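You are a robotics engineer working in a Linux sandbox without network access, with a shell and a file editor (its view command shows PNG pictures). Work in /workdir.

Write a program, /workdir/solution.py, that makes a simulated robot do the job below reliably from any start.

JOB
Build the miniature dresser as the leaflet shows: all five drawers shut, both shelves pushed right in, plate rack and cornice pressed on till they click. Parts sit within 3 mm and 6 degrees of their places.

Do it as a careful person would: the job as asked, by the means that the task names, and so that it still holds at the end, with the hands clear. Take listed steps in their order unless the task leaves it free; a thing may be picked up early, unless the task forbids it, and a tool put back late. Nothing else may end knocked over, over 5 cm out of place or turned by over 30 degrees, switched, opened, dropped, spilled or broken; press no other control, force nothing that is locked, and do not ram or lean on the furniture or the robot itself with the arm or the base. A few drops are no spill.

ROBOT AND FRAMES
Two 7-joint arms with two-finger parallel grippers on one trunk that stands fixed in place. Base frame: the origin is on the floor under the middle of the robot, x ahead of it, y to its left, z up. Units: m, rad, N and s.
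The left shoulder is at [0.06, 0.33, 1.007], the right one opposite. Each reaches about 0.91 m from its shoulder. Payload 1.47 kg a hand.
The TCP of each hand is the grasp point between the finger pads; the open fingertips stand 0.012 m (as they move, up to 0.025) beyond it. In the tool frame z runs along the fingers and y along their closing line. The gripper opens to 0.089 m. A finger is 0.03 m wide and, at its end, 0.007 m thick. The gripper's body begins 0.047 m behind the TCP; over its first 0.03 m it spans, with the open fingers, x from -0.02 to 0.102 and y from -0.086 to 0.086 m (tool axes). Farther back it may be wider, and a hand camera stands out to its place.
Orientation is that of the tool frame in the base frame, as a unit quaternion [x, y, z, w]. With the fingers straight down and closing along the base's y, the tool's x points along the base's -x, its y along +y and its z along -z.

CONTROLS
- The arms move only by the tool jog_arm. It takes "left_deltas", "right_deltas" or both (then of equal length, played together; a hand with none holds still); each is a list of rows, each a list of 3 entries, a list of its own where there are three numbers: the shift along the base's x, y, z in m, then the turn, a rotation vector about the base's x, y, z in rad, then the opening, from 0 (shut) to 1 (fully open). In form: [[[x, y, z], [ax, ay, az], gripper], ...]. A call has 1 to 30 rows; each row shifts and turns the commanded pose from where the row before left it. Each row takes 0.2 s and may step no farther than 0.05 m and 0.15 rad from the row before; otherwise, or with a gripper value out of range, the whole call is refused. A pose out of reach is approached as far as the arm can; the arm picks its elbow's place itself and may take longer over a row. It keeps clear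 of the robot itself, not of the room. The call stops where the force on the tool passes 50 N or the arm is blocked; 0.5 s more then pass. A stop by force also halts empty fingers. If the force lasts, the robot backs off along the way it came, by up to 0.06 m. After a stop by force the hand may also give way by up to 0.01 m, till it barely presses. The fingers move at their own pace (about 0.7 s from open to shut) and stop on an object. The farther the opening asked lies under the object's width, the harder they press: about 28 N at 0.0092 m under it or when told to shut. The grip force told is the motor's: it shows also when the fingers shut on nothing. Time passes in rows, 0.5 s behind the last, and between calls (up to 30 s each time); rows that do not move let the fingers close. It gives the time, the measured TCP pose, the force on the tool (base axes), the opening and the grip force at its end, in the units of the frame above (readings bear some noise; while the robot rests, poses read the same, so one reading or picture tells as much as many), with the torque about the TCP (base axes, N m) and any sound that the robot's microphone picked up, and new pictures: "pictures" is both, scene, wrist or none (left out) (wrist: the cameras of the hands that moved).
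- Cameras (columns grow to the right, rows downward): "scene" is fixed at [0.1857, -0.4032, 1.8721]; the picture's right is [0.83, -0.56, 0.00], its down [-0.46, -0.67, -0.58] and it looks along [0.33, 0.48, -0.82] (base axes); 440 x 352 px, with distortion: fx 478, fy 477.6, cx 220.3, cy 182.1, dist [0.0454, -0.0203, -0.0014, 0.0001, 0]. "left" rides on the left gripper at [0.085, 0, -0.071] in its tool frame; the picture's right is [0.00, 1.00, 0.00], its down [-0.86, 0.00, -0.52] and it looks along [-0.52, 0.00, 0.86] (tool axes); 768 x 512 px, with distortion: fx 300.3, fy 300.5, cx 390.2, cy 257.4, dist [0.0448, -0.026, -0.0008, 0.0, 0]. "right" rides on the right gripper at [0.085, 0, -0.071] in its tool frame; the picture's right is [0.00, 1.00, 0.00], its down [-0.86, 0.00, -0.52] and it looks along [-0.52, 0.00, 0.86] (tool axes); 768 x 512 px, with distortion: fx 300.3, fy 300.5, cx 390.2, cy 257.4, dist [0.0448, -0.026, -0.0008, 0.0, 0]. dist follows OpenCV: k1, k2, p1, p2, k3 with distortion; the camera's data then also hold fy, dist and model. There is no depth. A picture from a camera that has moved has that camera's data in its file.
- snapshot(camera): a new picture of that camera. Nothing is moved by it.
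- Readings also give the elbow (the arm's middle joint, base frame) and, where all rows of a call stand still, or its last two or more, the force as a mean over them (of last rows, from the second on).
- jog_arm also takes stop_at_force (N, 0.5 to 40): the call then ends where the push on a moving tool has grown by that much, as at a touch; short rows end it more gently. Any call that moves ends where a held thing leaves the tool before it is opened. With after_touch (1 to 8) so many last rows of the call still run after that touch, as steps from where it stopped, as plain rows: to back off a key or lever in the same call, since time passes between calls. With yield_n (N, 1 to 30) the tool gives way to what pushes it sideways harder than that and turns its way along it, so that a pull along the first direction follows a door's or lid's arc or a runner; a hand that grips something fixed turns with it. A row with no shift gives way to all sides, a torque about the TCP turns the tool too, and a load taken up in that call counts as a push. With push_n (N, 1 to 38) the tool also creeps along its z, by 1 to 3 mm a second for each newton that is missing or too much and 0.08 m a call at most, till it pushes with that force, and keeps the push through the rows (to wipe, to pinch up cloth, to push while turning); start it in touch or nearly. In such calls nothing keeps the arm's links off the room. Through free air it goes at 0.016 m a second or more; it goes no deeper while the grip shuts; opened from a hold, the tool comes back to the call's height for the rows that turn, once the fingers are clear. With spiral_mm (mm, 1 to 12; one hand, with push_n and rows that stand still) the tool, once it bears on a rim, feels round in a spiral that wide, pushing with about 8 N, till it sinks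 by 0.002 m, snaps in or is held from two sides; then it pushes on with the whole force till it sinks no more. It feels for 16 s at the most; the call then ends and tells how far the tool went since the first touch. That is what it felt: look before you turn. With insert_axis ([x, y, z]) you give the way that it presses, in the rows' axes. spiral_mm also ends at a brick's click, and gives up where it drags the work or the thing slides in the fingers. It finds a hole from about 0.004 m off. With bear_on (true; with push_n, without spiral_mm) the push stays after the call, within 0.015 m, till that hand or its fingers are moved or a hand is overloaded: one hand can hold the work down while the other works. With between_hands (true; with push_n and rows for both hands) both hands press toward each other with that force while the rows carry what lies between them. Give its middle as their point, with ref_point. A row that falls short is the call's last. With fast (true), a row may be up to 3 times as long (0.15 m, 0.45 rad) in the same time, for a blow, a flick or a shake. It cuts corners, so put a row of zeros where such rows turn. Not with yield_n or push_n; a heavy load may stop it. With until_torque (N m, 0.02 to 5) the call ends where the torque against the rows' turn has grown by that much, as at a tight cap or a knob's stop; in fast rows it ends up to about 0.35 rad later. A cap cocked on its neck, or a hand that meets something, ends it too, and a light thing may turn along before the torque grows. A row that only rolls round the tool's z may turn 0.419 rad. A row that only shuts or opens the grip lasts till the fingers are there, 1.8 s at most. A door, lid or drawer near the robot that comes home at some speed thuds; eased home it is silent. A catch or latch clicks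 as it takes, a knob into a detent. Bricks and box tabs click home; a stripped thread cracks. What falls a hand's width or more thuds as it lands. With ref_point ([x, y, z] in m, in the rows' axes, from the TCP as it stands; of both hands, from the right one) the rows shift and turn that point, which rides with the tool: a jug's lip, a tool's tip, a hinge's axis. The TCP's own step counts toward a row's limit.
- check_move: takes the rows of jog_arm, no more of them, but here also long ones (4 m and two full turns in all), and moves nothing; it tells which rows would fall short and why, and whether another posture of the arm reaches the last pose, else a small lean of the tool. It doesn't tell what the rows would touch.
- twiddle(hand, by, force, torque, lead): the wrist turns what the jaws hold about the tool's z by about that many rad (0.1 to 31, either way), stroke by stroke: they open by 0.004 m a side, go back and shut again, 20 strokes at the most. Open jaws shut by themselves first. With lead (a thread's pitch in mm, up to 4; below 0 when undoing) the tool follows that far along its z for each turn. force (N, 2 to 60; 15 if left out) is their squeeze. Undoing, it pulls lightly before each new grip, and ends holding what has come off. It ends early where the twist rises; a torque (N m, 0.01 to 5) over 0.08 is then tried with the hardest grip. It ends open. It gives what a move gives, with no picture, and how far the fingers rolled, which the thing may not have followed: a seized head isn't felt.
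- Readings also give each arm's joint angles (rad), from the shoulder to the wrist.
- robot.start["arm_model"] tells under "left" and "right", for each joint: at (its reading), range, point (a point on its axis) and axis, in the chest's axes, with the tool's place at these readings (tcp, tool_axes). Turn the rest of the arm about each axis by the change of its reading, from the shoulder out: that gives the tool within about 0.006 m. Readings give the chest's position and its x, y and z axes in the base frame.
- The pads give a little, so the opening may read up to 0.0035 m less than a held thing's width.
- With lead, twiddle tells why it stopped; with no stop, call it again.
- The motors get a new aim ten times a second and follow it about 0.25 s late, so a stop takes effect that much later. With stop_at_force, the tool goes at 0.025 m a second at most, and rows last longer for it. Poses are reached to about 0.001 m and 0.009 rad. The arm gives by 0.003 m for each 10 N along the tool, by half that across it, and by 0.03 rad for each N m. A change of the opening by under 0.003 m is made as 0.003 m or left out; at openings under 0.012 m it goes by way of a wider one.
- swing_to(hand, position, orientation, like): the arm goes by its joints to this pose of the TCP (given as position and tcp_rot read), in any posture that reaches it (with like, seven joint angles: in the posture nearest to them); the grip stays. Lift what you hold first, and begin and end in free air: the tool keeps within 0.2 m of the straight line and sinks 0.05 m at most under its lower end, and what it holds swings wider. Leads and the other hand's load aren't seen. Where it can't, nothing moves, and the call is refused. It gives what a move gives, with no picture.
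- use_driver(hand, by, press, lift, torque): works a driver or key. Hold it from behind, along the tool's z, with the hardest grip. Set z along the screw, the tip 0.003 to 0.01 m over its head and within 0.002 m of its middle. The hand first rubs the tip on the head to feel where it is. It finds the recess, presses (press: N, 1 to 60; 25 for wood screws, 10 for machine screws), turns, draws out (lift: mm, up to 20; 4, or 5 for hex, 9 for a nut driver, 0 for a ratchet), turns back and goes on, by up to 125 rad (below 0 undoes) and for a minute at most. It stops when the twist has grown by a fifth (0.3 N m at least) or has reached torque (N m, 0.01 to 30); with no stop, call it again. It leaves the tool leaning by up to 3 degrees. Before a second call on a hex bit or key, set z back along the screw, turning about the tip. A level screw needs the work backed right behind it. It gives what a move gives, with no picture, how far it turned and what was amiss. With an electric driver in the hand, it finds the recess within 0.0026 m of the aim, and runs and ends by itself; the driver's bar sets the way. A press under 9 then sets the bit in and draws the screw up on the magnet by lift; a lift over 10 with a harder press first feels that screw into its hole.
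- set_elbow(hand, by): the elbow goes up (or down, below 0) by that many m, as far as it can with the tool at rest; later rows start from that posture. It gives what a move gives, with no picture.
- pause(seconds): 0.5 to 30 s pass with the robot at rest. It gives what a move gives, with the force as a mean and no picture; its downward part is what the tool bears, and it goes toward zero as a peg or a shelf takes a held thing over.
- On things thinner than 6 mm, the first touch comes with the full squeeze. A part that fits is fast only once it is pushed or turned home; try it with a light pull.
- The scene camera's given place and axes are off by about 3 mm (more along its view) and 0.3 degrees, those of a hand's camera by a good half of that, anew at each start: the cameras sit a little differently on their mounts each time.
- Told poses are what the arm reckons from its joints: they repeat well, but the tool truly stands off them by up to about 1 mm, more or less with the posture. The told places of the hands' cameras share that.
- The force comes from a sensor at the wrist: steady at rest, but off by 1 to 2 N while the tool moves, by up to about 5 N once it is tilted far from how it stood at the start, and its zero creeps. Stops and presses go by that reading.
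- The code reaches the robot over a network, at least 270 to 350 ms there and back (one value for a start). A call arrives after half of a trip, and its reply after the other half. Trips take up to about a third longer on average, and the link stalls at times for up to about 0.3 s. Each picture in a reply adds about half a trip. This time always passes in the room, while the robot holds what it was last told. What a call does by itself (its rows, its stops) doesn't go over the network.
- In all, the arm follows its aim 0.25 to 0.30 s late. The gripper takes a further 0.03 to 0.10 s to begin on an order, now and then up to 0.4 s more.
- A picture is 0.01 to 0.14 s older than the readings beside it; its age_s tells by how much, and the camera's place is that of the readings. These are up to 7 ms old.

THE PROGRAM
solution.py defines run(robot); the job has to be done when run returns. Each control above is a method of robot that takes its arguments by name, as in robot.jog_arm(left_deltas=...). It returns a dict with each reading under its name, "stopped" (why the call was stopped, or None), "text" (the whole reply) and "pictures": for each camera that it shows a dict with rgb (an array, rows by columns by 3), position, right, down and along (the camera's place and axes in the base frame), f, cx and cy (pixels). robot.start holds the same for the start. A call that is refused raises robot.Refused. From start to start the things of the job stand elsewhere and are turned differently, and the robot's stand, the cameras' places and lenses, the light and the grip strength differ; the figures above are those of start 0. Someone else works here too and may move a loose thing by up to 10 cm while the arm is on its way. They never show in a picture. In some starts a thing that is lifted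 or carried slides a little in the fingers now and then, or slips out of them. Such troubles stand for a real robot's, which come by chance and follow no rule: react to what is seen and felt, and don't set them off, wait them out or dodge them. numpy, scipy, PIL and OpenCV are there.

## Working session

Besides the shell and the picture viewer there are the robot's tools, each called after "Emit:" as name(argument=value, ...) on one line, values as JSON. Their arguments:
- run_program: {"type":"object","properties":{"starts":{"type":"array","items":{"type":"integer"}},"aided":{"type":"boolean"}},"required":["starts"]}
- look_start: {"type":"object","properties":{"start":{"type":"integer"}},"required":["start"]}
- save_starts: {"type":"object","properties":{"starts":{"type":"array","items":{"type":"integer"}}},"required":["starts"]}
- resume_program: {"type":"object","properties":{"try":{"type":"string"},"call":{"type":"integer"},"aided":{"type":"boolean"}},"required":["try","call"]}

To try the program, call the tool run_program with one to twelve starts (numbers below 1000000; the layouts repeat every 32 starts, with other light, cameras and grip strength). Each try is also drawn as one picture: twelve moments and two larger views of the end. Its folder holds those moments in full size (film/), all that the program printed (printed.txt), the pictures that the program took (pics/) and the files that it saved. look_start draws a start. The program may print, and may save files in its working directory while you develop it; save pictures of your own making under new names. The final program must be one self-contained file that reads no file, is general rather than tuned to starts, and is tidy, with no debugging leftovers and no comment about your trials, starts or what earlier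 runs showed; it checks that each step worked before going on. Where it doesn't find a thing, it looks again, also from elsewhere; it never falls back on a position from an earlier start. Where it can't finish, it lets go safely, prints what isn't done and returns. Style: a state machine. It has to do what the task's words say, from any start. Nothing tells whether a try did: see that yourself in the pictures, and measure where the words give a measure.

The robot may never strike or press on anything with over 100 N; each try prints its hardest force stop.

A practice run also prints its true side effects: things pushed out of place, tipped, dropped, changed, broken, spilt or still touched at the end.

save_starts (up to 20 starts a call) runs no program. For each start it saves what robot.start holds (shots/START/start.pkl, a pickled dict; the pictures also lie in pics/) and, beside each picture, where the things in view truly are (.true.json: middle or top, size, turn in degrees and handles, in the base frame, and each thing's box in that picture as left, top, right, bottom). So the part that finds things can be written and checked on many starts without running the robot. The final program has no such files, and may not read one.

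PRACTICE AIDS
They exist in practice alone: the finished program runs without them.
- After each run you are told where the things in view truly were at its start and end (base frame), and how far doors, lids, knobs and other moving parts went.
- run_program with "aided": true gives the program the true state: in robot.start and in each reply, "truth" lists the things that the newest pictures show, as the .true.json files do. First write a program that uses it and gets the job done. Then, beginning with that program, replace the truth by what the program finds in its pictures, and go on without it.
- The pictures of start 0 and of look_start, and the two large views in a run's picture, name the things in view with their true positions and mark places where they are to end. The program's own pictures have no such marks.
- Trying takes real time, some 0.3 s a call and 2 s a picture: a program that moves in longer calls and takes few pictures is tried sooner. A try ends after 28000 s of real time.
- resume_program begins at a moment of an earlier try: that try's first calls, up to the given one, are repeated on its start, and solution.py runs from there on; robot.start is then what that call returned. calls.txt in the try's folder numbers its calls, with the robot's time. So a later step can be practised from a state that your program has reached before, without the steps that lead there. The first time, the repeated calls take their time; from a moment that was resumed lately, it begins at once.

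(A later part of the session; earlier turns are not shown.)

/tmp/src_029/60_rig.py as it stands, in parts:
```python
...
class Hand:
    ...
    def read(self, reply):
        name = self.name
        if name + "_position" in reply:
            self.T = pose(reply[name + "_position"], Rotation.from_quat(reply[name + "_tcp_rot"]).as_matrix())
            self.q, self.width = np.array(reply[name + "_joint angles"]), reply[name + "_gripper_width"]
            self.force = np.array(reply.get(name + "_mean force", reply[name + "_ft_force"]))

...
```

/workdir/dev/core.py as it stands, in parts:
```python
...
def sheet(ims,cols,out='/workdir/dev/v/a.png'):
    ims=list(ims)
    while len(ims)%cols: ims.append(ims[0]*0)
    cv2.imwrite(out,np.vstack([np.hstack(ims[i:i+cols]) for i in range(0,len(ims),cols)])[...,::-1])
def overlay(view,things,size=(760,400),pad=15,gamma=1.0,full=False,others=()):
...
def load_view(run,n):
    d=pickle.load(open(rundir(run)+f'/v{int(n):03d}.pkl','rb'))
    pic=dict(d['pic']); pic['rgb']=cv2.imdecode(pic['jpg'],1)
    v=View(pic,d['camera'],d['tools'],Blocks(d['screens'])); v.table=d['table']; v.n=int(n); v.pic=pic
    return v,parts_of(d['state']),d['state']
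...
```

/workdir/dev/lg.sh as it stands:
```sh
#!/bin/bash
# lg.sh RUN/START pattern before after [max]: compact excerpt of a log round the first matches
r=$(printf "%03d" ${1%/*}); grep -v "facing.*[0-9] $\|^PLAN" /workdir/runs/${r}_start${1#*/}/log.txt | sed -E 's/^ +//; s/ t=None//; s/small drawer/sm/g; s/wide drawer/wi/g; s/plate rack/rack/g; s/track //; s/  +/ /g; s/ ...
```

Emit:
run_program(starts=[45,48,49,50,52,53,54,57,62,61,73,64], aided=true)

```text
start 45: the program ran to its end; ended at 1370 s after 605 calls; force stops 0; side effects: none; picture: runs/029_start45/film.png
truly, at the start (base frame, m): dresser base middle [0.664, -0.011, 0.765], turned -72.0 degrees; small dresser drawer middle [0.77, 0.392, 0.738], turned -86.0 degrees; small dresser drawer middle [0.749, 0.223, 0.738], turned 179.0 degrees; small dresser drawer middle [0.684, 0.166, 0.738], turned 11.0 degrees; wide dresser drawer middle [0.616, 0.263, 0.743], turned 157.0 degrees; wide dresser drawer middle [0.618, 0.125, 0.743], turned -93.0 degrees; dresser shelf middle [0.659, -0.167, 0.748], turned -92.0 degrees; dresser shelf middle [0.709, -0.165, 0.748], turned -90.0 degrees; plate rack middle [0.78, 0.039, 0.744], turned -91.0 degrees; dresser cornice middle [0.573, -0.031, 0.739], turned 85.0 degrees; door lever middle [0.389, 0.522, 1.021], turned to -0.0 degrees (shut 0.0, open 40.0); door middle [0.1, 0.522, 0.999], turned to 0.0 degrees (shut 0.0, open 100.0)
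truly, at the end (base frame, m): dresser base middle [0.635, 0.03, 0.765], turned -126.0 degrees; small dresser drawer middle [0.608, 0.0, 0.782], turned -126.0 degrees; small dresser drawer middle [0.632, 0.033, 0.782], turned -126.0 degrees; small dresser drawer middle [0.656, 0.066, 0.782], turned -125.0 degrees; wide dresser drawer middle [0.65, 0.058, 0.757], turned -125.0 degrees; wide dresser drawer middle [0.614, 0.008, 0.757], turned -126.0 degrees; dresser shelf middle [0.642, 0.026, 0.864], turned -126.0 degrees; dresser shelf middle [0.642, 0.026, 0.836], turned -126.0 degrees; plate rack middle [0.643, 0.025, 0.845], turned -126.0 degrees; dresser cornice middle [0.641, 0.027, 0.9], turned -126.0 degrees; door lever middle [0.389, 0.522, 1.021], turned to -0.0 degrees (shut 0.0, open 40.0); door middle [0.1, 0.522, 0.999], turned to 0.0 degrees (shut 0.0, open 100.0)
truly, parts that move: door lever turns from 0 (shut) to 40 (open) degrees: -0 at the start, -0 to -0 on the way, -0 at the end; door turns from 0 (shut) to 100 (open) degrees: 0 at the start, 0 to 0 on the way, 0 at the end
The dresser is built.
done 9 cpu 343 calls 605 views 132 []

start 48: the program ran to its end; ended at 1282 s after 566 calls; force stops 0; side effects: none; picture: runs/029_start48/film.png
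truly, at the start (base frame, m): dresser base middle [0.694, -0.017, 0.765], turned 52.0 degrees; small dresser drawer middle [0.721, 0.284, 0.738], turned 66.0 degrees; small dresser drawer middle [0.692, 0.186, 0.738], turned 122.0 degrees; small dresser drawer middle [0.706, 0.096, 0.738], turned 176.0 degrees; wide dresser drawer middle [0.629, 0.384, 0.743], turned -1.0 degrees; wide dresser drawer middle [0.596, 0.106, 0.743], turned 41.0 degrees; dresser shelf middle [0.601, -0.165, 0.748], turned -90.0 degrees; dresser shelf middle [0.659, -0.165, 0.748], turned -90.0 degrees; plate rack middle [0.74, -0.165, 0.787], turned -90.0 degrees; dresser cornice middle [0.538, -0.044, 0.739], turned -91.0 degrees; door lever middle [0.339, 0.522, 1.021], turned to -0.0 degrees (shut 0.0, open 40.0); eared end slat middle [0.626, -0.319, 0.744], turned -90.0 degrees; eared end slat middle [0.626, -0.355, 0.744], turned -90.0 degrees; eared end slat middle [0.626, -0.391, 0.744], turned -90.0 degrees
truly, at the end (base frame, m): dresser base middle [0.621, 0.093, 0.765], turned -124.0 degrees; small dresser drawer middle [0.595, 0.061, 0.782], turned -124.0 degrees; small dresser drawer middle [0.641, 0.129, 0.782], turned -124.0 degrees; small dresser drawer middle [0.618, 0.095, 0.782], turned -124.0 degrees; wide dresser drawer middle [0.601, 0.07, 0.757], turned -124.0 degrees; wide dresser drawer middle [0.635, 0.121, 0.757], turned -124.0 degrees; dresser shelf middle [0.628, 0.088, 0.836], turned -124.0 degrees; dresser shelf middle [0.628, 0.088, 0.864], turned -124.0 degrees; plate rack middle [0.629, 0.087, 0.845], turned -124.0 degrees; dresser cornice middle [0.627, 0.089, 0.9], turned -124.0 degrees; door lever middle [0.339, 0.522, 1.021], turned to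 -0.0 degrees (shut 0.0, open 40.0); door middle [0.05, 0.522, 0.999], turned to 0.0 degrees (shut 0.0, open 100.0)
truly, parts that move: door lever turns from 0 (shut) to 40 (open) degrees: -0 at the start, -0 to -0 on the way, -0 at the end; door turns from 0 (shut) to 100 (open) degrees: 0 at the start, 0 to 0 on the way, 0 at the end
FETCH: the left hand didn't get hold of the small drawer
FETCH: the small drawer isn't where it was
The dresser is built.
done 9 cpu 304 calls 564 views 122 []

start 49: the program ran to its end; ended at 1919 s after 667 calls; force stops 0; side effects: dresser small on the floor; picture: runs/029_start49/film.png
truly, at the start (base frame, m): dresser base middle [0.696, 0.14, 0.765], turned 12.0 degrees; small dresser drawer middle [0.852, 0.442, 0.738], turned 48.0 degrees; small dresser drawer middle [0.746, 0.365, 0.738], turned -114.0 degrees; small dresser drawer middle [0.712, 0.241, 0.738], turned -130.0 degrees; wide dresser drawer middle [0.635, 0.404, 0.743], turned 98.0 degrees; wide dresser drawer middle [0.597, 0.27, 0.743], turned 103.0 degrees; dresser shelf middle [0.651, -0.065, 0.748], turned -90.0 degrees; dresser shelf middle [0.697, -0.066, 0.748], turned -91.0 degrees; plate rack middle [0.826, -0.119, 0.747], turned 29.0 degrees; dresser cornice middle [0.594, -0.098, 0.739], turned -82.0 degrees; eared end slat middle [0.676, -0.219, 0.744], turned -90.0 degrees; eared end slat middle [0.676, -0.255, 0.744], turned -90.0 degrees; eared end slat middle [0.676, -0.291, 0.744], turned -90.0 degrees
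truly, at the end (base frame, m): dresser base middle [0.63, 0.075, 0.765], turned -127.0 degrees; small dresser drawer middle [0.124, 0.34, 0.008], turned 145.0 degrees; wide dresser drawer middle [0.608, 0.053, 0.757], turned -127.0 degrees; wide dresser drawer middle [0.645, 0.102, 0.757], turned -127.0 degrees; dresser shelf middle [0.651, -0.065, 0.748], turned -90.0 degrees; dresser shelf middle [0.697, -0.066, 0.748], turned -91.0 degrees; plate rack middle [0.826, -0.119, 0.747], turned 29.0 degrees; dresser cornice middle [0.594, -0.098, 0.739], turned -82.0 degrees
truly, parts that move: door lever turns from 0 (shut) to 40 (open) degrees: -0 at the start, -0 to -0 on the way, -0 at the end
DELIVER: the base has slipped out of the left hand
DELIVER: the small drawer has slipped out of the left hand
DELIVER: the dresser isn't where it was
DELIVER: the dresser isn't where it was
DELIVER: the dresser isn't where it was
DELIVER: the dresser isn't where it was
DELIVER: the dresser isn't where it was
DELIVER: the small drawer has slipped out of the left hand
FETCH: the small drawer isn't where it was
Not done: right small drawer, plate rack, lower shelf, upper shelf, cornice
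done 4 cpu 1218 calls 665 views 165 []

start 50: the program ran to its end; ended at 1148 s after 522 calls; force stops 0; side effects: none; picture: runs/029_start50/film.png
truly, at the start (base frame, m): dresser base middle [0.679, 0.098, 0.765], turned 6.0 degrees; small dresser drawer middle [0.655, 0.389, 0.738], turned 27.0 degrees; small dresser drawer middle [0.642, 0.302, 0.738], turned -84.0 degrees; small dresser drawer middle [0.713, 0.294, 0.738], turned -143.0 degrees; wide dresser drawer middle [0.566, 0.316, 0.743], turned 7.0 degrees; wide dresser drawer middle [0.65, 0.21, 0.743], turned -19.0 degrees; dresser shelf middle [0.599, -0.062, 0.748], turned -89.0 degrees; dresser shelf middle [0.659, -0.065, 0.748], turned -90.0 degrees; plate rack middle [0.766, -0.118, 0.744], turned -9.0 degrees; dresser cornice middle [0.524, -0.045, 0.739], turned -83.0 degrees; eared end slat middle [0.626, -0.219, 0.744], turned -90.0 degrees; eared end slat middle [0.626, -0.255, 0.744], turned -90.0 degrees; eared end slat middle [0.626, -0.291, 0.744], turned -90.0 degrees; eared end slat middle [0.74, -0.219, 0.744], turned -90.0 degrees
truly, at the end (base frame, m): dresser base middle [0.619, 0.09, 0.765], turned -124.0 degrees; small dresser drawer middle [0.593, 0.059, 0.782], turned -124.0 degrees; small dresser drawer middle [0.638, 0.126, 0.782], turned -124.0 degrees; small dresser drawer middle [0.615, 0.092, 0.782], turned -124.0 degrees; wide dresser drawer middle [0.598, 0.067, 0.757], turned -124.0 degrees; wide dresser drawer middle [0.632, 0.118, 0.757], turned -124.0 degrees; dresser shelf middle [0.625, 0.086, 0.836], turned -124.0 degrees; dresser shelf middle [0.626, 0.086, 0.864], turned -124.0 degrees; plate rack middle [0.627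, 0.085, 0.845], turned -124.0 degrees; dresser cornice middle [0.624, 0.087, 0.9], turned -124.0 degrees
truly, parts that move: door lever turns from 0 (shut) to 40 (open) degrees: -0 at the start, -0 to -0 on the way, -0 at the end
The dresser is built.
done 9 cpu 275 calls 522 views 117 []

start 52: the program ran to its end; ended at 1129 s after 525 calls; force stops 0; side effects: none; picture: runs/029_start52/film.png
truly, at the start (base frame, m): dresser base middle [0.666, 0.107, 0.765], turned 34.0 degrees; small dresser drawer middle [0.726, 0.384, 0.738], turned -76.0 degrees; small dresser drawer middle [0.716, 0.302, 0.738], turned -80.0 degrees; small dresser drawer middle [0.626, 0.262, 0.738], turned -27.0 degrees; wide dresser drawer middle [0.601, 0.367, 0.743], turned -106.0 degrees; wide dresser drawer middle [0.532, 0.215, 0.743], turned -73.0 degrees; dresser shelf middle [0.601, -0.115, 0.748], turned -90.0 degrees; dresser shelf middle [0.659, -0.115, 0.748], turned -90.0 degrees; plate rack middle [0.74, -0.115, 0.787], turned -90.0 degrees; dresser cornice middle [0.54, -0.101, 0.739], turned -77.0 degrees; door lever middle [0.339, 0.572, 1.021], turned to -0.0 degrees (shut 0.0, open 40.0); eared end slat middle [0.626, -0.269, 0.744], turned -90.0 degrees; eared end slat middle [0.626, -0.305, 0.744], turned -90.0 degrees; eared end slat middle [0.626, -0.341, 0.744], turned -90.0 degrees; eared end slat middle [0.74, -0.269, 0.744], turned -90.0 degrees
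truly, at the end (base frame, m): dresser base middle [0.649, 0.051, 0.765], turned -125.0 degrees; small dresser drawer middle [0.622, 0.019, 0.782], turned -126.0 degrees; small dresser drawer middle [0.646, 0.053, 0.782], turned -125.0 degrees; small dresser drawer middle [0.669, 0.086, 0.782], turned -125.0 degrees; wide dresser drawer middle [0.628, 0.028, 0.757], turned -125.0 degrees; wide dresser drawer middle [0.663, 0.078, 0.757], turned -124.0 degrees; dresser shelf middle [0.656, 0.046, 0.864], turned -125.0 degrees; dresser shelf middle [0.655, 0.046, 0.836], turned -125.0 degrees; plate rack middle [0.657, 0.045, 0.845], turned -125.0 degrees; dresser cornice middle [0.654, 0.047, 0.9], turned -125.0 degrees
truly, parts that move: door lever turns from 0 (shut) to 40 (open) degrees: -0 at the start, -0 to -0 on the way, -0 at the end
The dresser is built.
done 9 cpu 269 calls 525 views 116 []

start 53: the program ran to its end; ended at 1346 s after 610 calls; force stops 0; side effects: none; picture: runs/029_start53/film.png
truly, at the start (base frame, m): dresser base middle [0.601, 0.229, 0.765], turned -9.0 degrees; small dresser drawer middle [0.738, 0.518, 0.738], turned 22.0 degrees; small dresser drawer middle [0.772, 0.414, 0.738], turned -105.0 degrees; small dresser drawer middle [0.743, 0.185, 0.738], turned 79.0 degrees; wide dresser drawer middle [0.625, 0.465, 0.743], turned 54.0 degrees; wide dresser drawer middle [0.607, 0.326, 0.743], turned -114.0 degrees; dresser shelf middle [0.651, -0.015, 0.748], turned -90.0 degrees; dresser shelf middle [0.697, -0.014, 0.748], turned -88.0 degrees; plate rack middle [0.798, -0.079, 0.748], turned 162.0 degrees; dresser cornice middle [0.586, 0.062, 0.739], turned 105.0 degrees; door lever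 middle [0.389, 0.672, 1.021], turned to -0.0 degrees (shut 0.0, open 40.0); eared end slat middle [0.676, -0.169, 0.744], turned -90.0 degrees; eared end slat middle [0.676, -0.205, 0.744], turned -90.0 degrees; door middle [0.1, 0.672, 0.999], turned to 0.0 degrees (shut 0.0, open 100.0); eared end slat middle [0.676, -0.241, 0.744], turned -90.0 degrees
truly, at the end (base frame, m): dresser base middle [0.629, 0.093, 0.765], turned -124.0 degrees; small dresser drawer middle [0.602, 0.062, 0.782], turned -125.0 degrees; small dresser drawer middle [0.625, 0.095, 0.782], turned -124.0 degrees; small dresser drawer middle [0.648, 0.129, 0.782], turned -124.0 degrees; wide dresser drawer middle [0.608, 0.07, 0.757], turned -125.0 degrees; wide dresser drawer middle [0.642, 0.121, 0.757], turned -124.0 degrees; dresser shelf middle [0.636, 0.089, 0.864], turned -124.0 degrees; dresser shelf middle [0.636, 0.089, 0.836], turned -124.0 degrees; plate rack middle [0.636, 0.088, 0.845], turned -124.0 degrees; dresser cornice middle [0.634, 0.089, 0.9], turned -125.0 degrees; door lever middle [0.389, 0.672, 1.021], turned to -0.0 degrees (shut 0.0, open 40.0)
truly, parts that move: door lever turns from 0 (shut) to 40 (open) degrees: -0 at the start, -0 to -0 on the way, -0 at the end; door turns from 0 (shut) to 100 (open) degrees: 0 at the start, 0 to 0 on the way, 0 at the end
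DELIVER: the wide drawer has slipped out of the left hand
FETCH: the shelf has slipped out of the left hand
DELIVER: the shelf has slipped out of the left hand
The dresser is built.
done 9 cpu 306 calls 610 views 128 []

start 54: the program ran to its end; ended at 1410 s after 627 calls; force stops 0; side effects: none; picture: runs/029_start54/film.png
truly, at the start (base frame, m): dresser base middle [0.647, 0.04, 0.765], turned 11.0 degrees; small dresser drawer middle [0.81, 0.38, 0.738], turned 83.0 degrees; small dresser drawer middle [0.618, 0.26, 0.738], turned -107.0 degrees; small dresser drawer middle [0.723, 0.146, 0.738], turned 88.0 degrees; wide dresser drawer middle [0.631, 0.378, 0.743], turned -117.0 degrees; wide dresser drawer middle [0.621, 0.137, 0.743], turned 21.0 degrees; dresser shelf middle [0.601, -0.115, 0.748], turned -90.0 degrees; dresser shelf middle [0.659, -0.115, 0.748], turned -90.0 degrees; plate rack middle [0.784, -0.187, 0.747], turned 10.0 degrees; dresser cornice middle [0.529, 0.017, 0.739], turned -79.0 degrees
truly, at the end (base frame, m): dresser base middle [0.59, 0.015, 0.765], turned -125.0 degrees; small dresser drawer middle [0.563, -0.016, 0.782], turned -126.0 degrees; small dresser drawer middle [0.61, 0.051, 0.782], turned -125.0 degrees; small dresser drawer middle [0.587, 0.017, 0.782], turned -125.0 degrees; wide dresser drawer middle [0.569, -0.008, 0.757], turned -125.0 degrees; wide dresser drawer middle [0.604, 0.042, 0.757], turned -125.0 degrees; dresser shelf middle [0.597, 0.011, 0.864], turned -125.0 degrees; dresser shelf middle [0.597, 0.01, 0.836], turned -125.0 degrees; plate rack middle [0.598, 0.009, 0.845], turned -125.0 degrees; dresser cornice middle [0.595, 0.011, 0.9], turned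 -125.0 degrees
truly, parts that move: door lever turns from 0 (shut) to 40 (open) degrees: -0 at the start, -0 to -0 on the way, -0 at the end
The dresser is built.
done 9 cpu 338 calls 627 views 130 []

start 57: the program ran to its end; ended at 1264 s after 543 calls; force stops 0; side effects: none; picture: runs/029_start57/film.png
truly, at the start (base frame, m): dresser base middle [0.575, 0.095, 0.765], turned -173.0 degrees; small dresser drawer middle [0.718, 0.377, 0.738], turned -138.0 degrees; small dresser drawer middle [0.628, 0.207, 0.738], turned 69.0 degrees; small dresser drawer middle [0.711, 0.219, 0.738], turned 140.0 degrees; wide dresser drawer middle [0.548, 0.297, 0.743], turned -37.0 degrees; wide dresser drawer middle [0.715, 0.116, 0.743], turned 157.0 degrees; dresser shelf middle [0.596, -0.114, 0.748], turned -92.0 degrees; dresser shelf middle [0.659, -0.115, 0.748], turned -90.0 degrees; plate rack middle [0.762, -0.177, 0.747], turned 82.0 degrees; dresser cornice middle [0.546, -0.03, 0.739], turned 91.0 degrees; eared end slat middle [0.626, -0.269, 0.744], turned -90.0 degrees; eared end slat middle [0.626, -0.305, 0.744], turned -90.0 degrees; eared end slat middle [0.626, -0.341, 0.744], turned -90.0 degrees; eared end slat middle [0.74, -0.269, 0.744], turned -90.0 degrees
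truly, at the end (base frame, m): dresser base middle [0.592, 0.072, 0.765], turned -124.0 degrees; small dresser drawer middle [0.566, 0.04, 0.782], turned -125.0 degrees; small dresser drawer middle [0.611, 0.108, 0.782], turned -124.0 degrees; small dresser drawer middle [0.589, 0.074, 0.782], turned -124.0 degrees; wide dresser drawer middle [0.571, 0.049, 0.757], turned -124.0 degrees; wide dresser drawer middle [0.606, 0.1, 0.757], turned -124.0 degrees; dresser shelf middle [0.599, 0.067, 0.836], turned -124.0 degrees; dresser shelf middle [0.599, 0.068, 0.864], turned -124.0 degrees; plate rack middle [0.6, 0.066, 0.845], turned -124.0 degrees; dresser cornice middle [0.597, 0.068, 0.9], turned -124.0 degrees
truly, parts that move: door lever turns from 0 (shut) to 40 (open) degrees: -0 at the start, -0 to -0 on the way, -0 at the end
FETCH: the base isn't where it was
The dresser is built.
done 9 cpu 325 calls 543 views 125 []

start 62: the program ran to its end; ended at 1498 s after 671 calls; force stops 0; side effects: none; picture: runs/029_start62/film.png
truly, at the start (base frame, m): dresser base middle [0.629, -0.004, 0.765], turned 61.0 degrees; small dresser drawer middle [0.696, 0.329, 0.738], turned -13.0 degrees; small dresser drawer middle [0.712, 0.211, 0.738], turned -77.0 degrees; small dresser drawer middle [0.705, 0.139, 0.738], turned 174.0 degrees; wide dresser drawer middle [0.566, 0.266, 0.743], turned 168.0 degrees; wide dresser drawer middle [0.563, 0.163, 0.743], turned -77.0 degrees; dresser shelf middle [0.594, -0.165, 0.748], turned -94.0 degrees; dresser shelf middle [0.659, -0.165, 0.748], turned -90.0 degrees; plate rack middle [0.737, -0.009, 0.781], turned -101.0 degrees; dresser cornice middle [0.524, -0.152, 0.739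], turned -93.0 degrees; eared end slat middle [0.626, -0.319, 0.744], turned -90.0 degrees; door lever middle [0.339, 0.522, 1.021], turned to -0.0 degrees (shut 0.0, open 40.0); eared end slat middle [0.626, -0.355, 0.744], turned -90.0 degrees; eared end slat middle [0.626, -0.391, 0.744], turned -90.0 degrees; eared end slat middle [0.74, -0.319, 0.744], turned -90.0 degrees
truly, at the end (base frame, m): dresser base middle [0.602, 0.11, 0.765], turned -123.0 degrees; small dresser drawer middle [0.576, 0.078, 0.782], turned -123.0 degrees; small dresser drawer middle [0.598, 0.112, 0.782], turned -123.0 degrees; small dresser drawer middle [0.62, 0.147, 0.782], turned -122.0 degrees; wide dresser drawer middle [0.582, 0.087, 0.757], turned -123.0 degrees; wide dresser drawer middle [0.615, 0.139, 0.757], turned -122.0 degrees; dresser shelf middle [0.609, 0.106, 0.864], turned -123.0 degrees; dresser shelf middle [0.608, 0.106, 0.836], turned -123.0 degrees; plate rack middle [0.61, 0.105, 0.845], turned -123.0 degrees; dresser cornice middle [0.607, 0.107, 0.9], turned -123.0 degrees; door lever middle [0.339, 0.522, 1.021], turned to -0.0 degrees (shut 0.0, open 40.0); door middle [0.05, 0.522, 0.999], turned to 0.0 degrees (shut 0.0, open 100.0)
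truly, parts that move: door lever turns from 0 (shut) to 40 (open) degrees: -0 at the start, -0 to -0 on the way, -0 at the end; door turns from 0 (shut) to 100 (open) degrees: 0 at the start, 0 to 0 on the way, 0 at the end
SEAT: the dresser has moved
CHECK: the right wide drawer isn't in its place
DELIVER: the left arm has taken another posture
The dresser is built.
done 9 cpu 384 calls 671 views 131 []

start 61: the program ran to its end; ended at 1286 s after 594 calls; force stops 0; side effects: none; picture: runs/029_start61/film.png
truly, at the start (base frame, m): dresser base middle [0.612, 0.031, 0.765], turned -25.0 degrees; small dresser drawer middle [0.57, 0.259, 0.738], turned -93.0 degrees; small dresser drawer middle [0.681, 0.242, 0.738], turned -86.0 degrees; small dresser drawer middle [0.647, 0.139, 0.738], turned -163.0 degrees; wide dresser drawer middle [0.591, 0.35, 0.743], turned 176.0 degrees; wide dresser drawer middle [0.548, 0.145, 0.743], turned -107.0 degrees; dresser shelf middle [0.601, -0.165, 0.748], turned -90.0 degrees; dresser shelf middle [0.651, -0.166, 0.748], turned -98.0 degrees; plate rack middle [0.752, -0.229, 0.748], turned 158.0 degrees; dresser cornice middle [0.518, -0.14, 0.739], turned -101.0 degrees; door lever middle [0.339, 0.522, 1.021], turned to -0.0 degrees (shut 0.0, open 40.0); eared end slat middle [0.626, -0.319, 0.744], turned -90.0 degrees; eared end slat middle [0.626, -0.355, 0.744], turned -90.0 degrees; eared end slat middle [0.626, -0.391, 0.744], turned -90.0 degrees
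truly, at the end (base frame, m): dresser base middle [0.592, 0.032, 0.765], turned -125.0 degrees; small dresser drawer middle [0.565, 0.001, 0.782], turned -125.0 degrees; small dresser drawer middle [0.589, 0.034, 0.782], turned -125.0 degrees; small dresser drawer middle [0.612, 0.068, 0.782], turned -125.0 degrees; wide dresser drawer middle [0.606, 0.059, 0.757], turned -124.0 degrees; wide dresser drawer middle [0.571, 0.009, 0.757], turned -125.0 degrees; dresser shelf middle [0.599, 0.027, 0.836], turned -125.0 degrees; dresser shelf middle [0.599, 0.027, 0.864], turned -125.0 degrees; plate rack middle [0.6, 0.026, 0.845], turned -125.0 degrees; dresser cornice middle [0.598, 0.028, 0.9], turned -125.0 degrees; door lever middle [0.339, 0.522, 1.021], turned to -0.0 degrees (shut 0.0, open 40.0); door middle [0.05, 0.522, 0.999], turned to 0.0 degrees (shut 0.0, open 100.0)
truly, parts that move: door lever turns from 0 (shut) to 40 (open) degrees: -0 at the start, -0 to -0 on the way, -0 at the end; door turns from 0 (shut) to 100 (open) degrees: 0 at the start, 0 to 0 on the way, 0 at the end
DELIVER: the dresser isn't where it was
FETCH: the left arm has taken another posture
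The dresser is built.
done 9 cpu 326 calls 594 views 127 []

start 73: the program ran to its end; ended at 1234 s after 575 calls; force stops 0; side effects: none; picture: runs/029_start73/film.png
truly, at the start (base frame, m): dresser base middle [0.662, 0.032, 0.765], turned 22.0 degrees; small dresser drawer middle [0.64, 0.271, 0.738], turned -149.0 degrees; small dresser drawer middle [0.749, 0.199, 0.738], turned 110.0 degrees; small dresser drawer middle [0.763, 0.125, 0.738], turned -111.0 degrees; wide dresser drawer middle [0.635, 0.378, 0.743], turned -109.0 degrees; wide dresser drawer middle [0.637, 0.152, 0.743], turned 129.0 degrees; dresser shelf middle [0.651, -0.165, 0.748], turned -90.0 degrees; dresser shelf middle [0.709, -0.165, 0.748], turned -90.0 degrees; plate rack middle [0.79, -0.165, 0.787], turned -90.0 degrees; dresser cornice middle [0.578, -0.131, 0.739], turned -115.0 degrees; eared end slat middle [0.676, -0.319, 0.744], turned -90.0 degrees; eared end slat middle [0.676, -0.355, 0.744], turned -90.0 degrees
truly, at the end (base frame, m): dresser base middle [0.635, 0.048, 0.765], turned -126.0 degrees; small dresser drawer middle [0.608, 0.017, 0.782], turned -126.0 degrees; small dresser drawer middle [0.632, 0.05, 0.782], turned -126.0 degrees; small dresser drawer middle [0.656, 0.083, 0.782], turned -126.0 degrees; wide dresser drawer middle [0.614, 0.025, 0.757], turned -126.0 degrees; wide dresser drawer middle [0.65, 0.075, 0.757], turned -126.0 degrees; dresser shelf middle [0.642, 0.043, 0.836], turned -126.0 degrees; dresser shelf middle [0.642, 0.043, 0.864], turned -126.0 degrees; plate rack middle [0.643, 0.042, 0.845], turned -126.0 degrees; dresser cornice middle [0.64, 0.044, 0.9], turned -126.0 degrees;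 door lever middle [0.389, 0.522, 1.021], turned to -0.0 degrees (shut 0.0, open 40.0); door middle [0.1, 0.522, 0.999], turned to 0.0 degrees (shut 0.0, open 100.0)
truly, parts that move: door turns from 0 (shut) to 100 (open) degrees: 0 at the start, 0 to 0 on the way, 0 at the end; door lever turns from 0 (shut) to 40 (open) degrees: -0 at the start, -0 to -0 on the way, -0 at the end
The dresser is built.
done 9 cpu 294 calls 575 views 121 []

start 64: the program ran to its end; ended at 1129 s after 499 calls; force stops 0; side effects: none; picture: runs/029_start64/film.png
truly, at the start (base frame, m): dresser base middle [0.668, 0.123, 0.765], turned 61.0 degrees; small dresser drawer middle [0.601, 0.485, 0.738], turned 13.0 degrees; small dresser drawer middle [0.729, 0.359, 0.738], turned 89.0 degrees; small dresser drawer middle [0.709, 0.286, 0.738], turned -167.0 degrees; wide dresser drawer middle [0.605, 0.362, 0.743], turned -33.0 degrees; wide dresser drawer middle [0.586, 0.257, 0.743], turned 56.0 degrees; dresser shelf middle [0.601, -0.065, 0.748], turned -90.0 degrees; dresser shelf middle [0.659, -0.065, 0.748], turned -90.0 degrees; plate rack middle [0.74, -0.065, 0.787], turned -90.0 degrees; dresser cornice middle [0.52, 0.06, 0.739], turned 96.0 degrees; eared end slat middle [0.626, -0.219, 0.744], turned -90.0 degrees; eared end slat middle [0.626, -0.255, 0.744], turned -90.0 degrees
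truly, at the end (base frame, m): dresser base middle [0.674, 0.106, 0.765], turned -137.0 degrees; small dresser drawer middle [0.641, 0.081, 0.782], turned -137.0 degrees; small dresser drawer middle [0.671, 0.109, 0.782], turned -137.0 degrees; small dresser drawer middle [0.701, 0.137, 0.782], turned -137.0 degrees; wide dresser drawer middle [0.649, 0.088, 0.757], turned -137.0 degrees; wide dresser drawer middle [0.694, 0.13, 0.757], turned -137.0 degrees; dresser shelf middle [0.68, 0.1, 0.864], turned -137.0 degrees; dresser shelf middle [0.68, 0.1, 0.836], turned -137.0 degrees; plate rack middle [0.68, 0.099, 0.845], turned -137.0 degrees; dresser cornice middle [0.678, 0.101, 0.9], turned -137.0 degrees
truly, parts that move: door lever turns from 0 (shut) to 40 (open) degrees: -0 at the start, -0 to -0 on the way, -0 at the end
The dresser is built.
done 9 cpu 264 calls 499 views 109 []
```

```bash
cd /workdir; W=215 dev/lg.sh 29/49 "TROUBLE the sm has slipped" 14 125 1 | grep -v "^RECOVER\|^SURVEY" | cut -c1-200
```

```text
v46 base [0.9 0.6 -0.6|0 -0.2 -0.5] r1.14
touch 14 False moved 31.5 short 0.5 [-1.1 -0.4 -0.6]
CHECK middle sm call 234 t=527.3 cpu 123
v47 base [-0.9 1.8 -0.4|-0.2 0.2 -0.5] r1.15
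gauge v47 middle sm 0.4
FETCH right sm call 239 cpu 125
move sm l c19.8 pick 0.85,56,4.45,0 g[-12. 32. 28.] o62 table (0.666 0.268 0.731 y-135 t0) o72
v48 sm [-2.5 -0.9 -1.3|0 0.1 -0.2] r1.22
closed 55.7 (56.4..56.4) [-0.42 0.16 -0.42]
v49 sm left [0.2 0.4 -1.1|0.1 -0.4 -0.1] r1.21
DELIVER right sm call 250 cpu 131
move sm l c5.4 pick - g[-12. 31. 29.] o66 table (0.666 0.268 0.731 y-135 t0) o72
call 251 swing_to STOP stopped (left hand): the held thing left the tool; the commanded pose is now the measured one [] {} [([0.0, 0.2, -0.3], 0.0), ([-0.8, 0.9, 2.1], 0.0)]
LOSE sm (0.680 0.396 0.811 y-56 t9) v 49
TROUBLE the sm has slipped out of the left hand call 251 v 49
found [('sm', '(0.667 0.439 0.739 y-66 t180)', 260)]
FETCH right sm call 258 cpu 140
move sm l c7.8 pick 0,37,1.31,0 g[ 0. 2. -15.] o53 table (0.673 0.261 0.773 y-135 t90) o53
v52 sm [0.7 -0.9 0.4|0 0 -0.1] r1.17
closed 37.2 (37.2..37.2) [-0.38 0.34 0.5 ]
v53 sm left [-0.1 0.4 0.8|-0.7 0 0] r1.12
DELIVER right sm call 268 cpu 147
move sm l c3.3 pick - g[ 0. 1. -16.] o47 table (0.673 0.261 0.773 y-135 t90) o53
v54 sm left [-0.2 -0.4 -0.3|0.5 0 -0.1] r1.11
v55 sm [0 0.5 0.3|0 -0.4 0] r1.13
FETCH right sm call 277 cpu 152
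move sm l c3.7 pick 0,37,0,3.14 g[ 0. -11. 2.] o53 slot left 21 o53
v56 sm [-0.2 -0.2 -0.8|-0.1 0 0] r1.16
closed 37.2 (37.2..37.2) [-0.26 0.02 0.41]
v57 sm left [-0.2 -1.3 -0.1|-0.3 0 -0.1] r1.09
DELIVER right sm call 288 cpu 159
move sm l c2.6 pick - g[ 0. -9. 2.] o47 slot left 21 o53
TROUBLE the robot refused a move (it found no way there; nothing moved) call 289 v 57
TROUBLE the robot refused a move (it found no way there; nothing moved) call 290 v 57
swing left calls 2 len 0.71 dev 0.05 [0.12, 0.66, -0.3, 1.86, 1.76, 1.78, 0.97] [0, 0.73, 0.04, 2.37, 2.28, 1.99, 0.9]
swing left calls 3 len 1.47 dev 0.05 [0.3, 0.62, -0.7, 1.34, 1.27, 1.62, 1.06] [0, 0.73, 0.04, 2.37, 2.28, 1.99, 0.9]
LOSE shelf (0.641 060 0.745 y-90 t1) v 58
LOSE rack (0.804 079 0.747 y29 t90) v 58
LOSE shelf (0.685 066 0.743 y-90 t1) v 58
v58 sm left [0.2 2.4 -0.9|-3.1 -0.1 0.1] r1.10
v58 base FAILED [0 0 0|0 0 0] r0.42
LOSE base (0.630 0.075 0.730 y-127 t0) v 58
TROUBLE the dresser isn't where it was call 296 v 58
found [('base', '(0.629 0.075 0.766 y-127 t0)', 360), ('shelf', '(0.651 066 0.749 y-90 t1)', 360), ('shelf', '(0.697 067 0.749 y-90 t1)', 360)]
v62 shelf [-0.3 -0.5 0.4|-0.3 0.2 0] r1.20
v62 shelf [-0.3 -0.6 0|0.3 -0.1 -0.1] r1.20
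found [('rack', '(0.826 -0.119 0.747 y29 t90)', 281)]
DELIVER left wi call 309 cpu 257
move sm l c3.1 pick - g[ -0. -12. 2.] o47 table (0.670 0.255 0.773 y-90 t90) o53
v63 sm left [0.1 -0.2 -0.5|0.1 0 -0.1] r1.11
v64 sm [-0.3 0 0.1|0 0 0] r1.18
CHECK left wi call 322 cpu 263
v65 base [-0.8 -0.5 -1.4|-0.1 0 0.2] r1.17
gauge v65 left wi 0.3
CHECK right wi call 326 cpu 264
v66 base [0 0.9 0.7|0.3 -0.1 0.1] r1.18
gauge v66 right wi 0.0
CHECK left sm call 330 cpu 266
v67 base [0.2 -1.0 -0.7|-0.3 0.1 0] r1.17
gauge v67 left sm 0.2
CHECK middle sm call 334 cpu 267
v68 base [-0.3 0.1 0.3|0 0 0] r1.16
gauge v68 middle sm 0.5
FETCH right sm call 336 cpu 269
move sm l c4.0 pick 0,37,0,3.14 g[ 0. -11. 2.] o53 slot left 21 o53
v69 sm [-0.3 0.1 -0.3|0 0 0] r1.17
closed 37.2 (37.2..37.2) [-0.56 0.07 -0.25]
v70 sm left [-0.1 -0.2 0.7|-0.4 0 0.1] r1.10
DELIVER right sm call 346 cpu 273
move sm l c2.2 pick - g[ 0. -10. 1.] o47 slot left 21 o53
LOSE shelf (0.638 066 0.744 y-90 t1) v 71
LOSE shelf (0.685 066 0.743 y-91 t1) v 71
LOSE rack (0.804 079 0.747 y29 t90) v 71
v71 sm left [0.1 7.0 3.1|7.6 0 -0.1] r1.14
v71 base FAILED [0 0 0|0 0 0] r0.44
LOSE base (0.630 0.075 0.730 y-127 t0) v 71
TROUBLE the dresser isn't where it was call 353 v 71
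found [('base', '(0.629 0.075 0.766 y-127 t0)', 360), ('shelf', '(0.651 066 0.749 y-90 t1)', 360), ('shelf', '(0.697 066 0.748 y-90 t1)', 360)]
found [('rack', '(0.826 -0.119 0.747 y29 t90)', 179)]
DELIVER left wi call 363 cpu 373
move sm l c3.1 pick - g[ -0. -18. 0.] o47 table (0.639 0.296 0.773 y-135 t90) o53
v76 sm left [0.1 -0.5 -1.1|-3.2 0 0] r1.12
v77 sm [-0.4 -0.4 -0.9|-0.2 0.1 0] r1.16
CHECK left wi call 373 cpu 376
v78 base [-0.9 -0.1 -1.2|-0.2 0.1 0.1] r1.17
gauge v78 left wi 0.4
CHECK right wi call 376 cpu 377
v79 base [1.1 0.3 0.8|0.2 -0.1 -0.2] r1.18
gauge v79 right wi 0.1
CHECK left sm call 378 cpu 379
v80 base [-0.8 -0.3 -0.8|-0.2 0.1 0.1] r1.16
gauge v80 left sm 0.2
CHECK middle sm call 380 cpu 380
v81 base [-0.1 0.1 0.4|0 0 0.1] r1.17
gauge v81 middle sm 0.4
FETCH right sm call 384 cpu 381
move sm l c3.4 pick 0,37,0,3.14 g[ 0. -11. 2.] o53 slot left 21 o53
v82 sm [0 0.1 0.9|-0.1 0 0] r1.17
closed 37.2 (37.2..37.2) [-0.62 0.66 06]
v83 sm left [-0.1 -0.5 0.4|-0.6 0 0] r1.10
DELIVER right sm call 393 cpu 387
move sm l c2.1 pick - g[ 0. -10. 1.] o47 slot left 21 o53
LOSE shelf (0.638 066 0.743 y-90 t1) v 84
LOSE shelf (0.685 066 0.743 y-90 t1) v 84
LOSE rack (0.804 079 0.747 y29 t90) v 84
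v84 sm left [0 0.4 0.3|0.1 0 -0.1] r1.09
v84 base FAILED [0 0 0|0 0 0] r0.44
LOSE base (0.630 0.075 0.730 y-127 t0) v 84
TROUBLE the dresser isn't where it was call 400 v 84
found [('shelf', '(0.651 066 0.749 y-90 t1)', 360), ('base', '(0.629 0.075 0.766 y-127 t0)', 360), ('shelf', '(0.697 066 0.748 y-90 t1)', 360)]
found [('rack', '(0.826 -0.119 0.747 y29 t90)', 176)]
DELIVER left wi call 410 cpu 478
move sm l c4.0 pick - g[ 0. -11. 1.] o47 table (0.738 0.220 0.773 y-90 t90) o53
v89 sm left [0.1 1.9 0.7|1.1 0 0] r1.07
v90 sm [-0.2 0 -0.1|-0.1 0 0] r1.16
CHECK left wi call 424 cpu 482
v91 base [0.2 0.9 -0.1|0.2 -0.1 -0.1] r1.15
gauge v91 left wi 0.1
CHECK right wi call 427 cpu 484
v92 base [0.2 -0.3 -0.2|-0.1 0 0.1] r1.18
gauge v92 right wi 0.3
CHECK left sm call 429 cpu 485
v93 base [-0.2 0 0.1|0 0 0.1] r1.17
gauge v93 left sm 1.0
CHECK middle sm call 431 cpu 486
v94 base [0.1 -0.1 0|0 0 -0.1] r1.16
gauge v94 middle sm 1.1
FETCH right sm call 433 cpu 488
move sm l c4.5 pick 0,37,0,3.14 g[ 0. -11. 2.] o53 slot left 21 o53
```

```bash
cd /workdir; python3 - <<'E'
exec(open('/workdir/dev/core.py').read())
ims=[]
for n,m in ((58,57),(84,83)):
    v,parts,st=load_view('29/49',n); _,p0,_=load_view('29/49',m)
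    ims.append(cv2.resize(np.clip(v.image,0,255).astype(np.uint8),(760,480))[::-1,::-1].copy())
    ims.append(overlay(v,p0,(760,480),full=True))
    print(v.white,v.table,v.grain,v.camera[:3,3],v.camera[:3,2],st['q'][0])
sheet(ims,2)
E
W=215 dev/lg.sh 29/49 "TROUBLE the sm has slipped" 12 22 2 | tail -36 | grep -v "^RECOVER\|^SURVEY" | cut -c1-250
```

```text
[254.9929 254.9979 254.8793] [-0.2355  0.0809] 1.0678682327270508 [0.4633 0.1481 0.7095] [ 0.6818 -0.5176  0.517 ] [-0.215  0.681  0.401  2.536  2.613  1.473 -0.23 ]
[250.9456 254.1257 247.3351] [-0.2354  0.08  ] 1.047917127609253 [0.463  0.1476 0.7085] [ 0.6818 -0.5113  0.5233] [-0.208  0.688  0.394  2.536  2.615  1.491 -0.23 ]
--
LOSE base (0.630 0.075 0.730 y-127 t0) v 111
TROUBLE the dresser isn't where it was call 503 v 111
found [('base', '(0.628 0.075 0.766 y-127 t0)', 360), ('shelf', '(0.650 066 0.749 y-90 t1)', 360), ('shelf', '(0.697 066 0.748 y-90 t1)', 360)]
found [('rack', '(0.826 -0.119 0.747 y29 t90)', 175)]
DELIVER left wi call 513 cpu 729
move sm l c3.1 pick - g[ -0. -11. -0.] o47 table (0.707 0.215 0.773 y-45 t90) o53
call 517 swing_to STOP stopped (left hand): the held thing left the tool; the commanded pose is now the measured one ['heard: thud'] {'heard': 'thud'} [([0.3, -3.8, 1.7], 0.0), ([0.4, -1.1, 0.9], 88.8)]
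swing left calls 1 len 0.66 dev 0.51 [-0.34, 0.5, 0.1, 2.07, 1.4, 1.29, -1.68] [-0.12, 0.61, 0.11, 1.68, 0.69, 1.19, -1.84]
LOSE sm (0.582 0.207 0.857 y26 t132) v 115
TROUBLE the sm has slipped out of the left hand call 517 v 115
found []
found []
found []
found [('sm', '(0.654 0.558 0.754 y-43 t111)', 0)]
CHECK left wi call 586 cpu 999
v139 base [0 0.8 0.1|0.1 -0.1 -0.2] r1.16
gauge v139 left wi 0.1
CHECK right wi call 589 cpu 1001
v140 base [0.2 -0.2 -0.4|-0.1 0 0] r1.19
gauge v140 right wi 0.0
CHECK left sm call 591 cpu 1002
v141 base [-0.2 0.1 0.1|0 0 0.1] r1.17
gauge v141 left sm 1.0
CHECK middle sm call 593 cpu 1003
v142 base [0.2 0.1 0|0 0 -0.1] r1.16
gauge v142 middle sm 0.8
FETCH right sm call 595 cpu 1004
```

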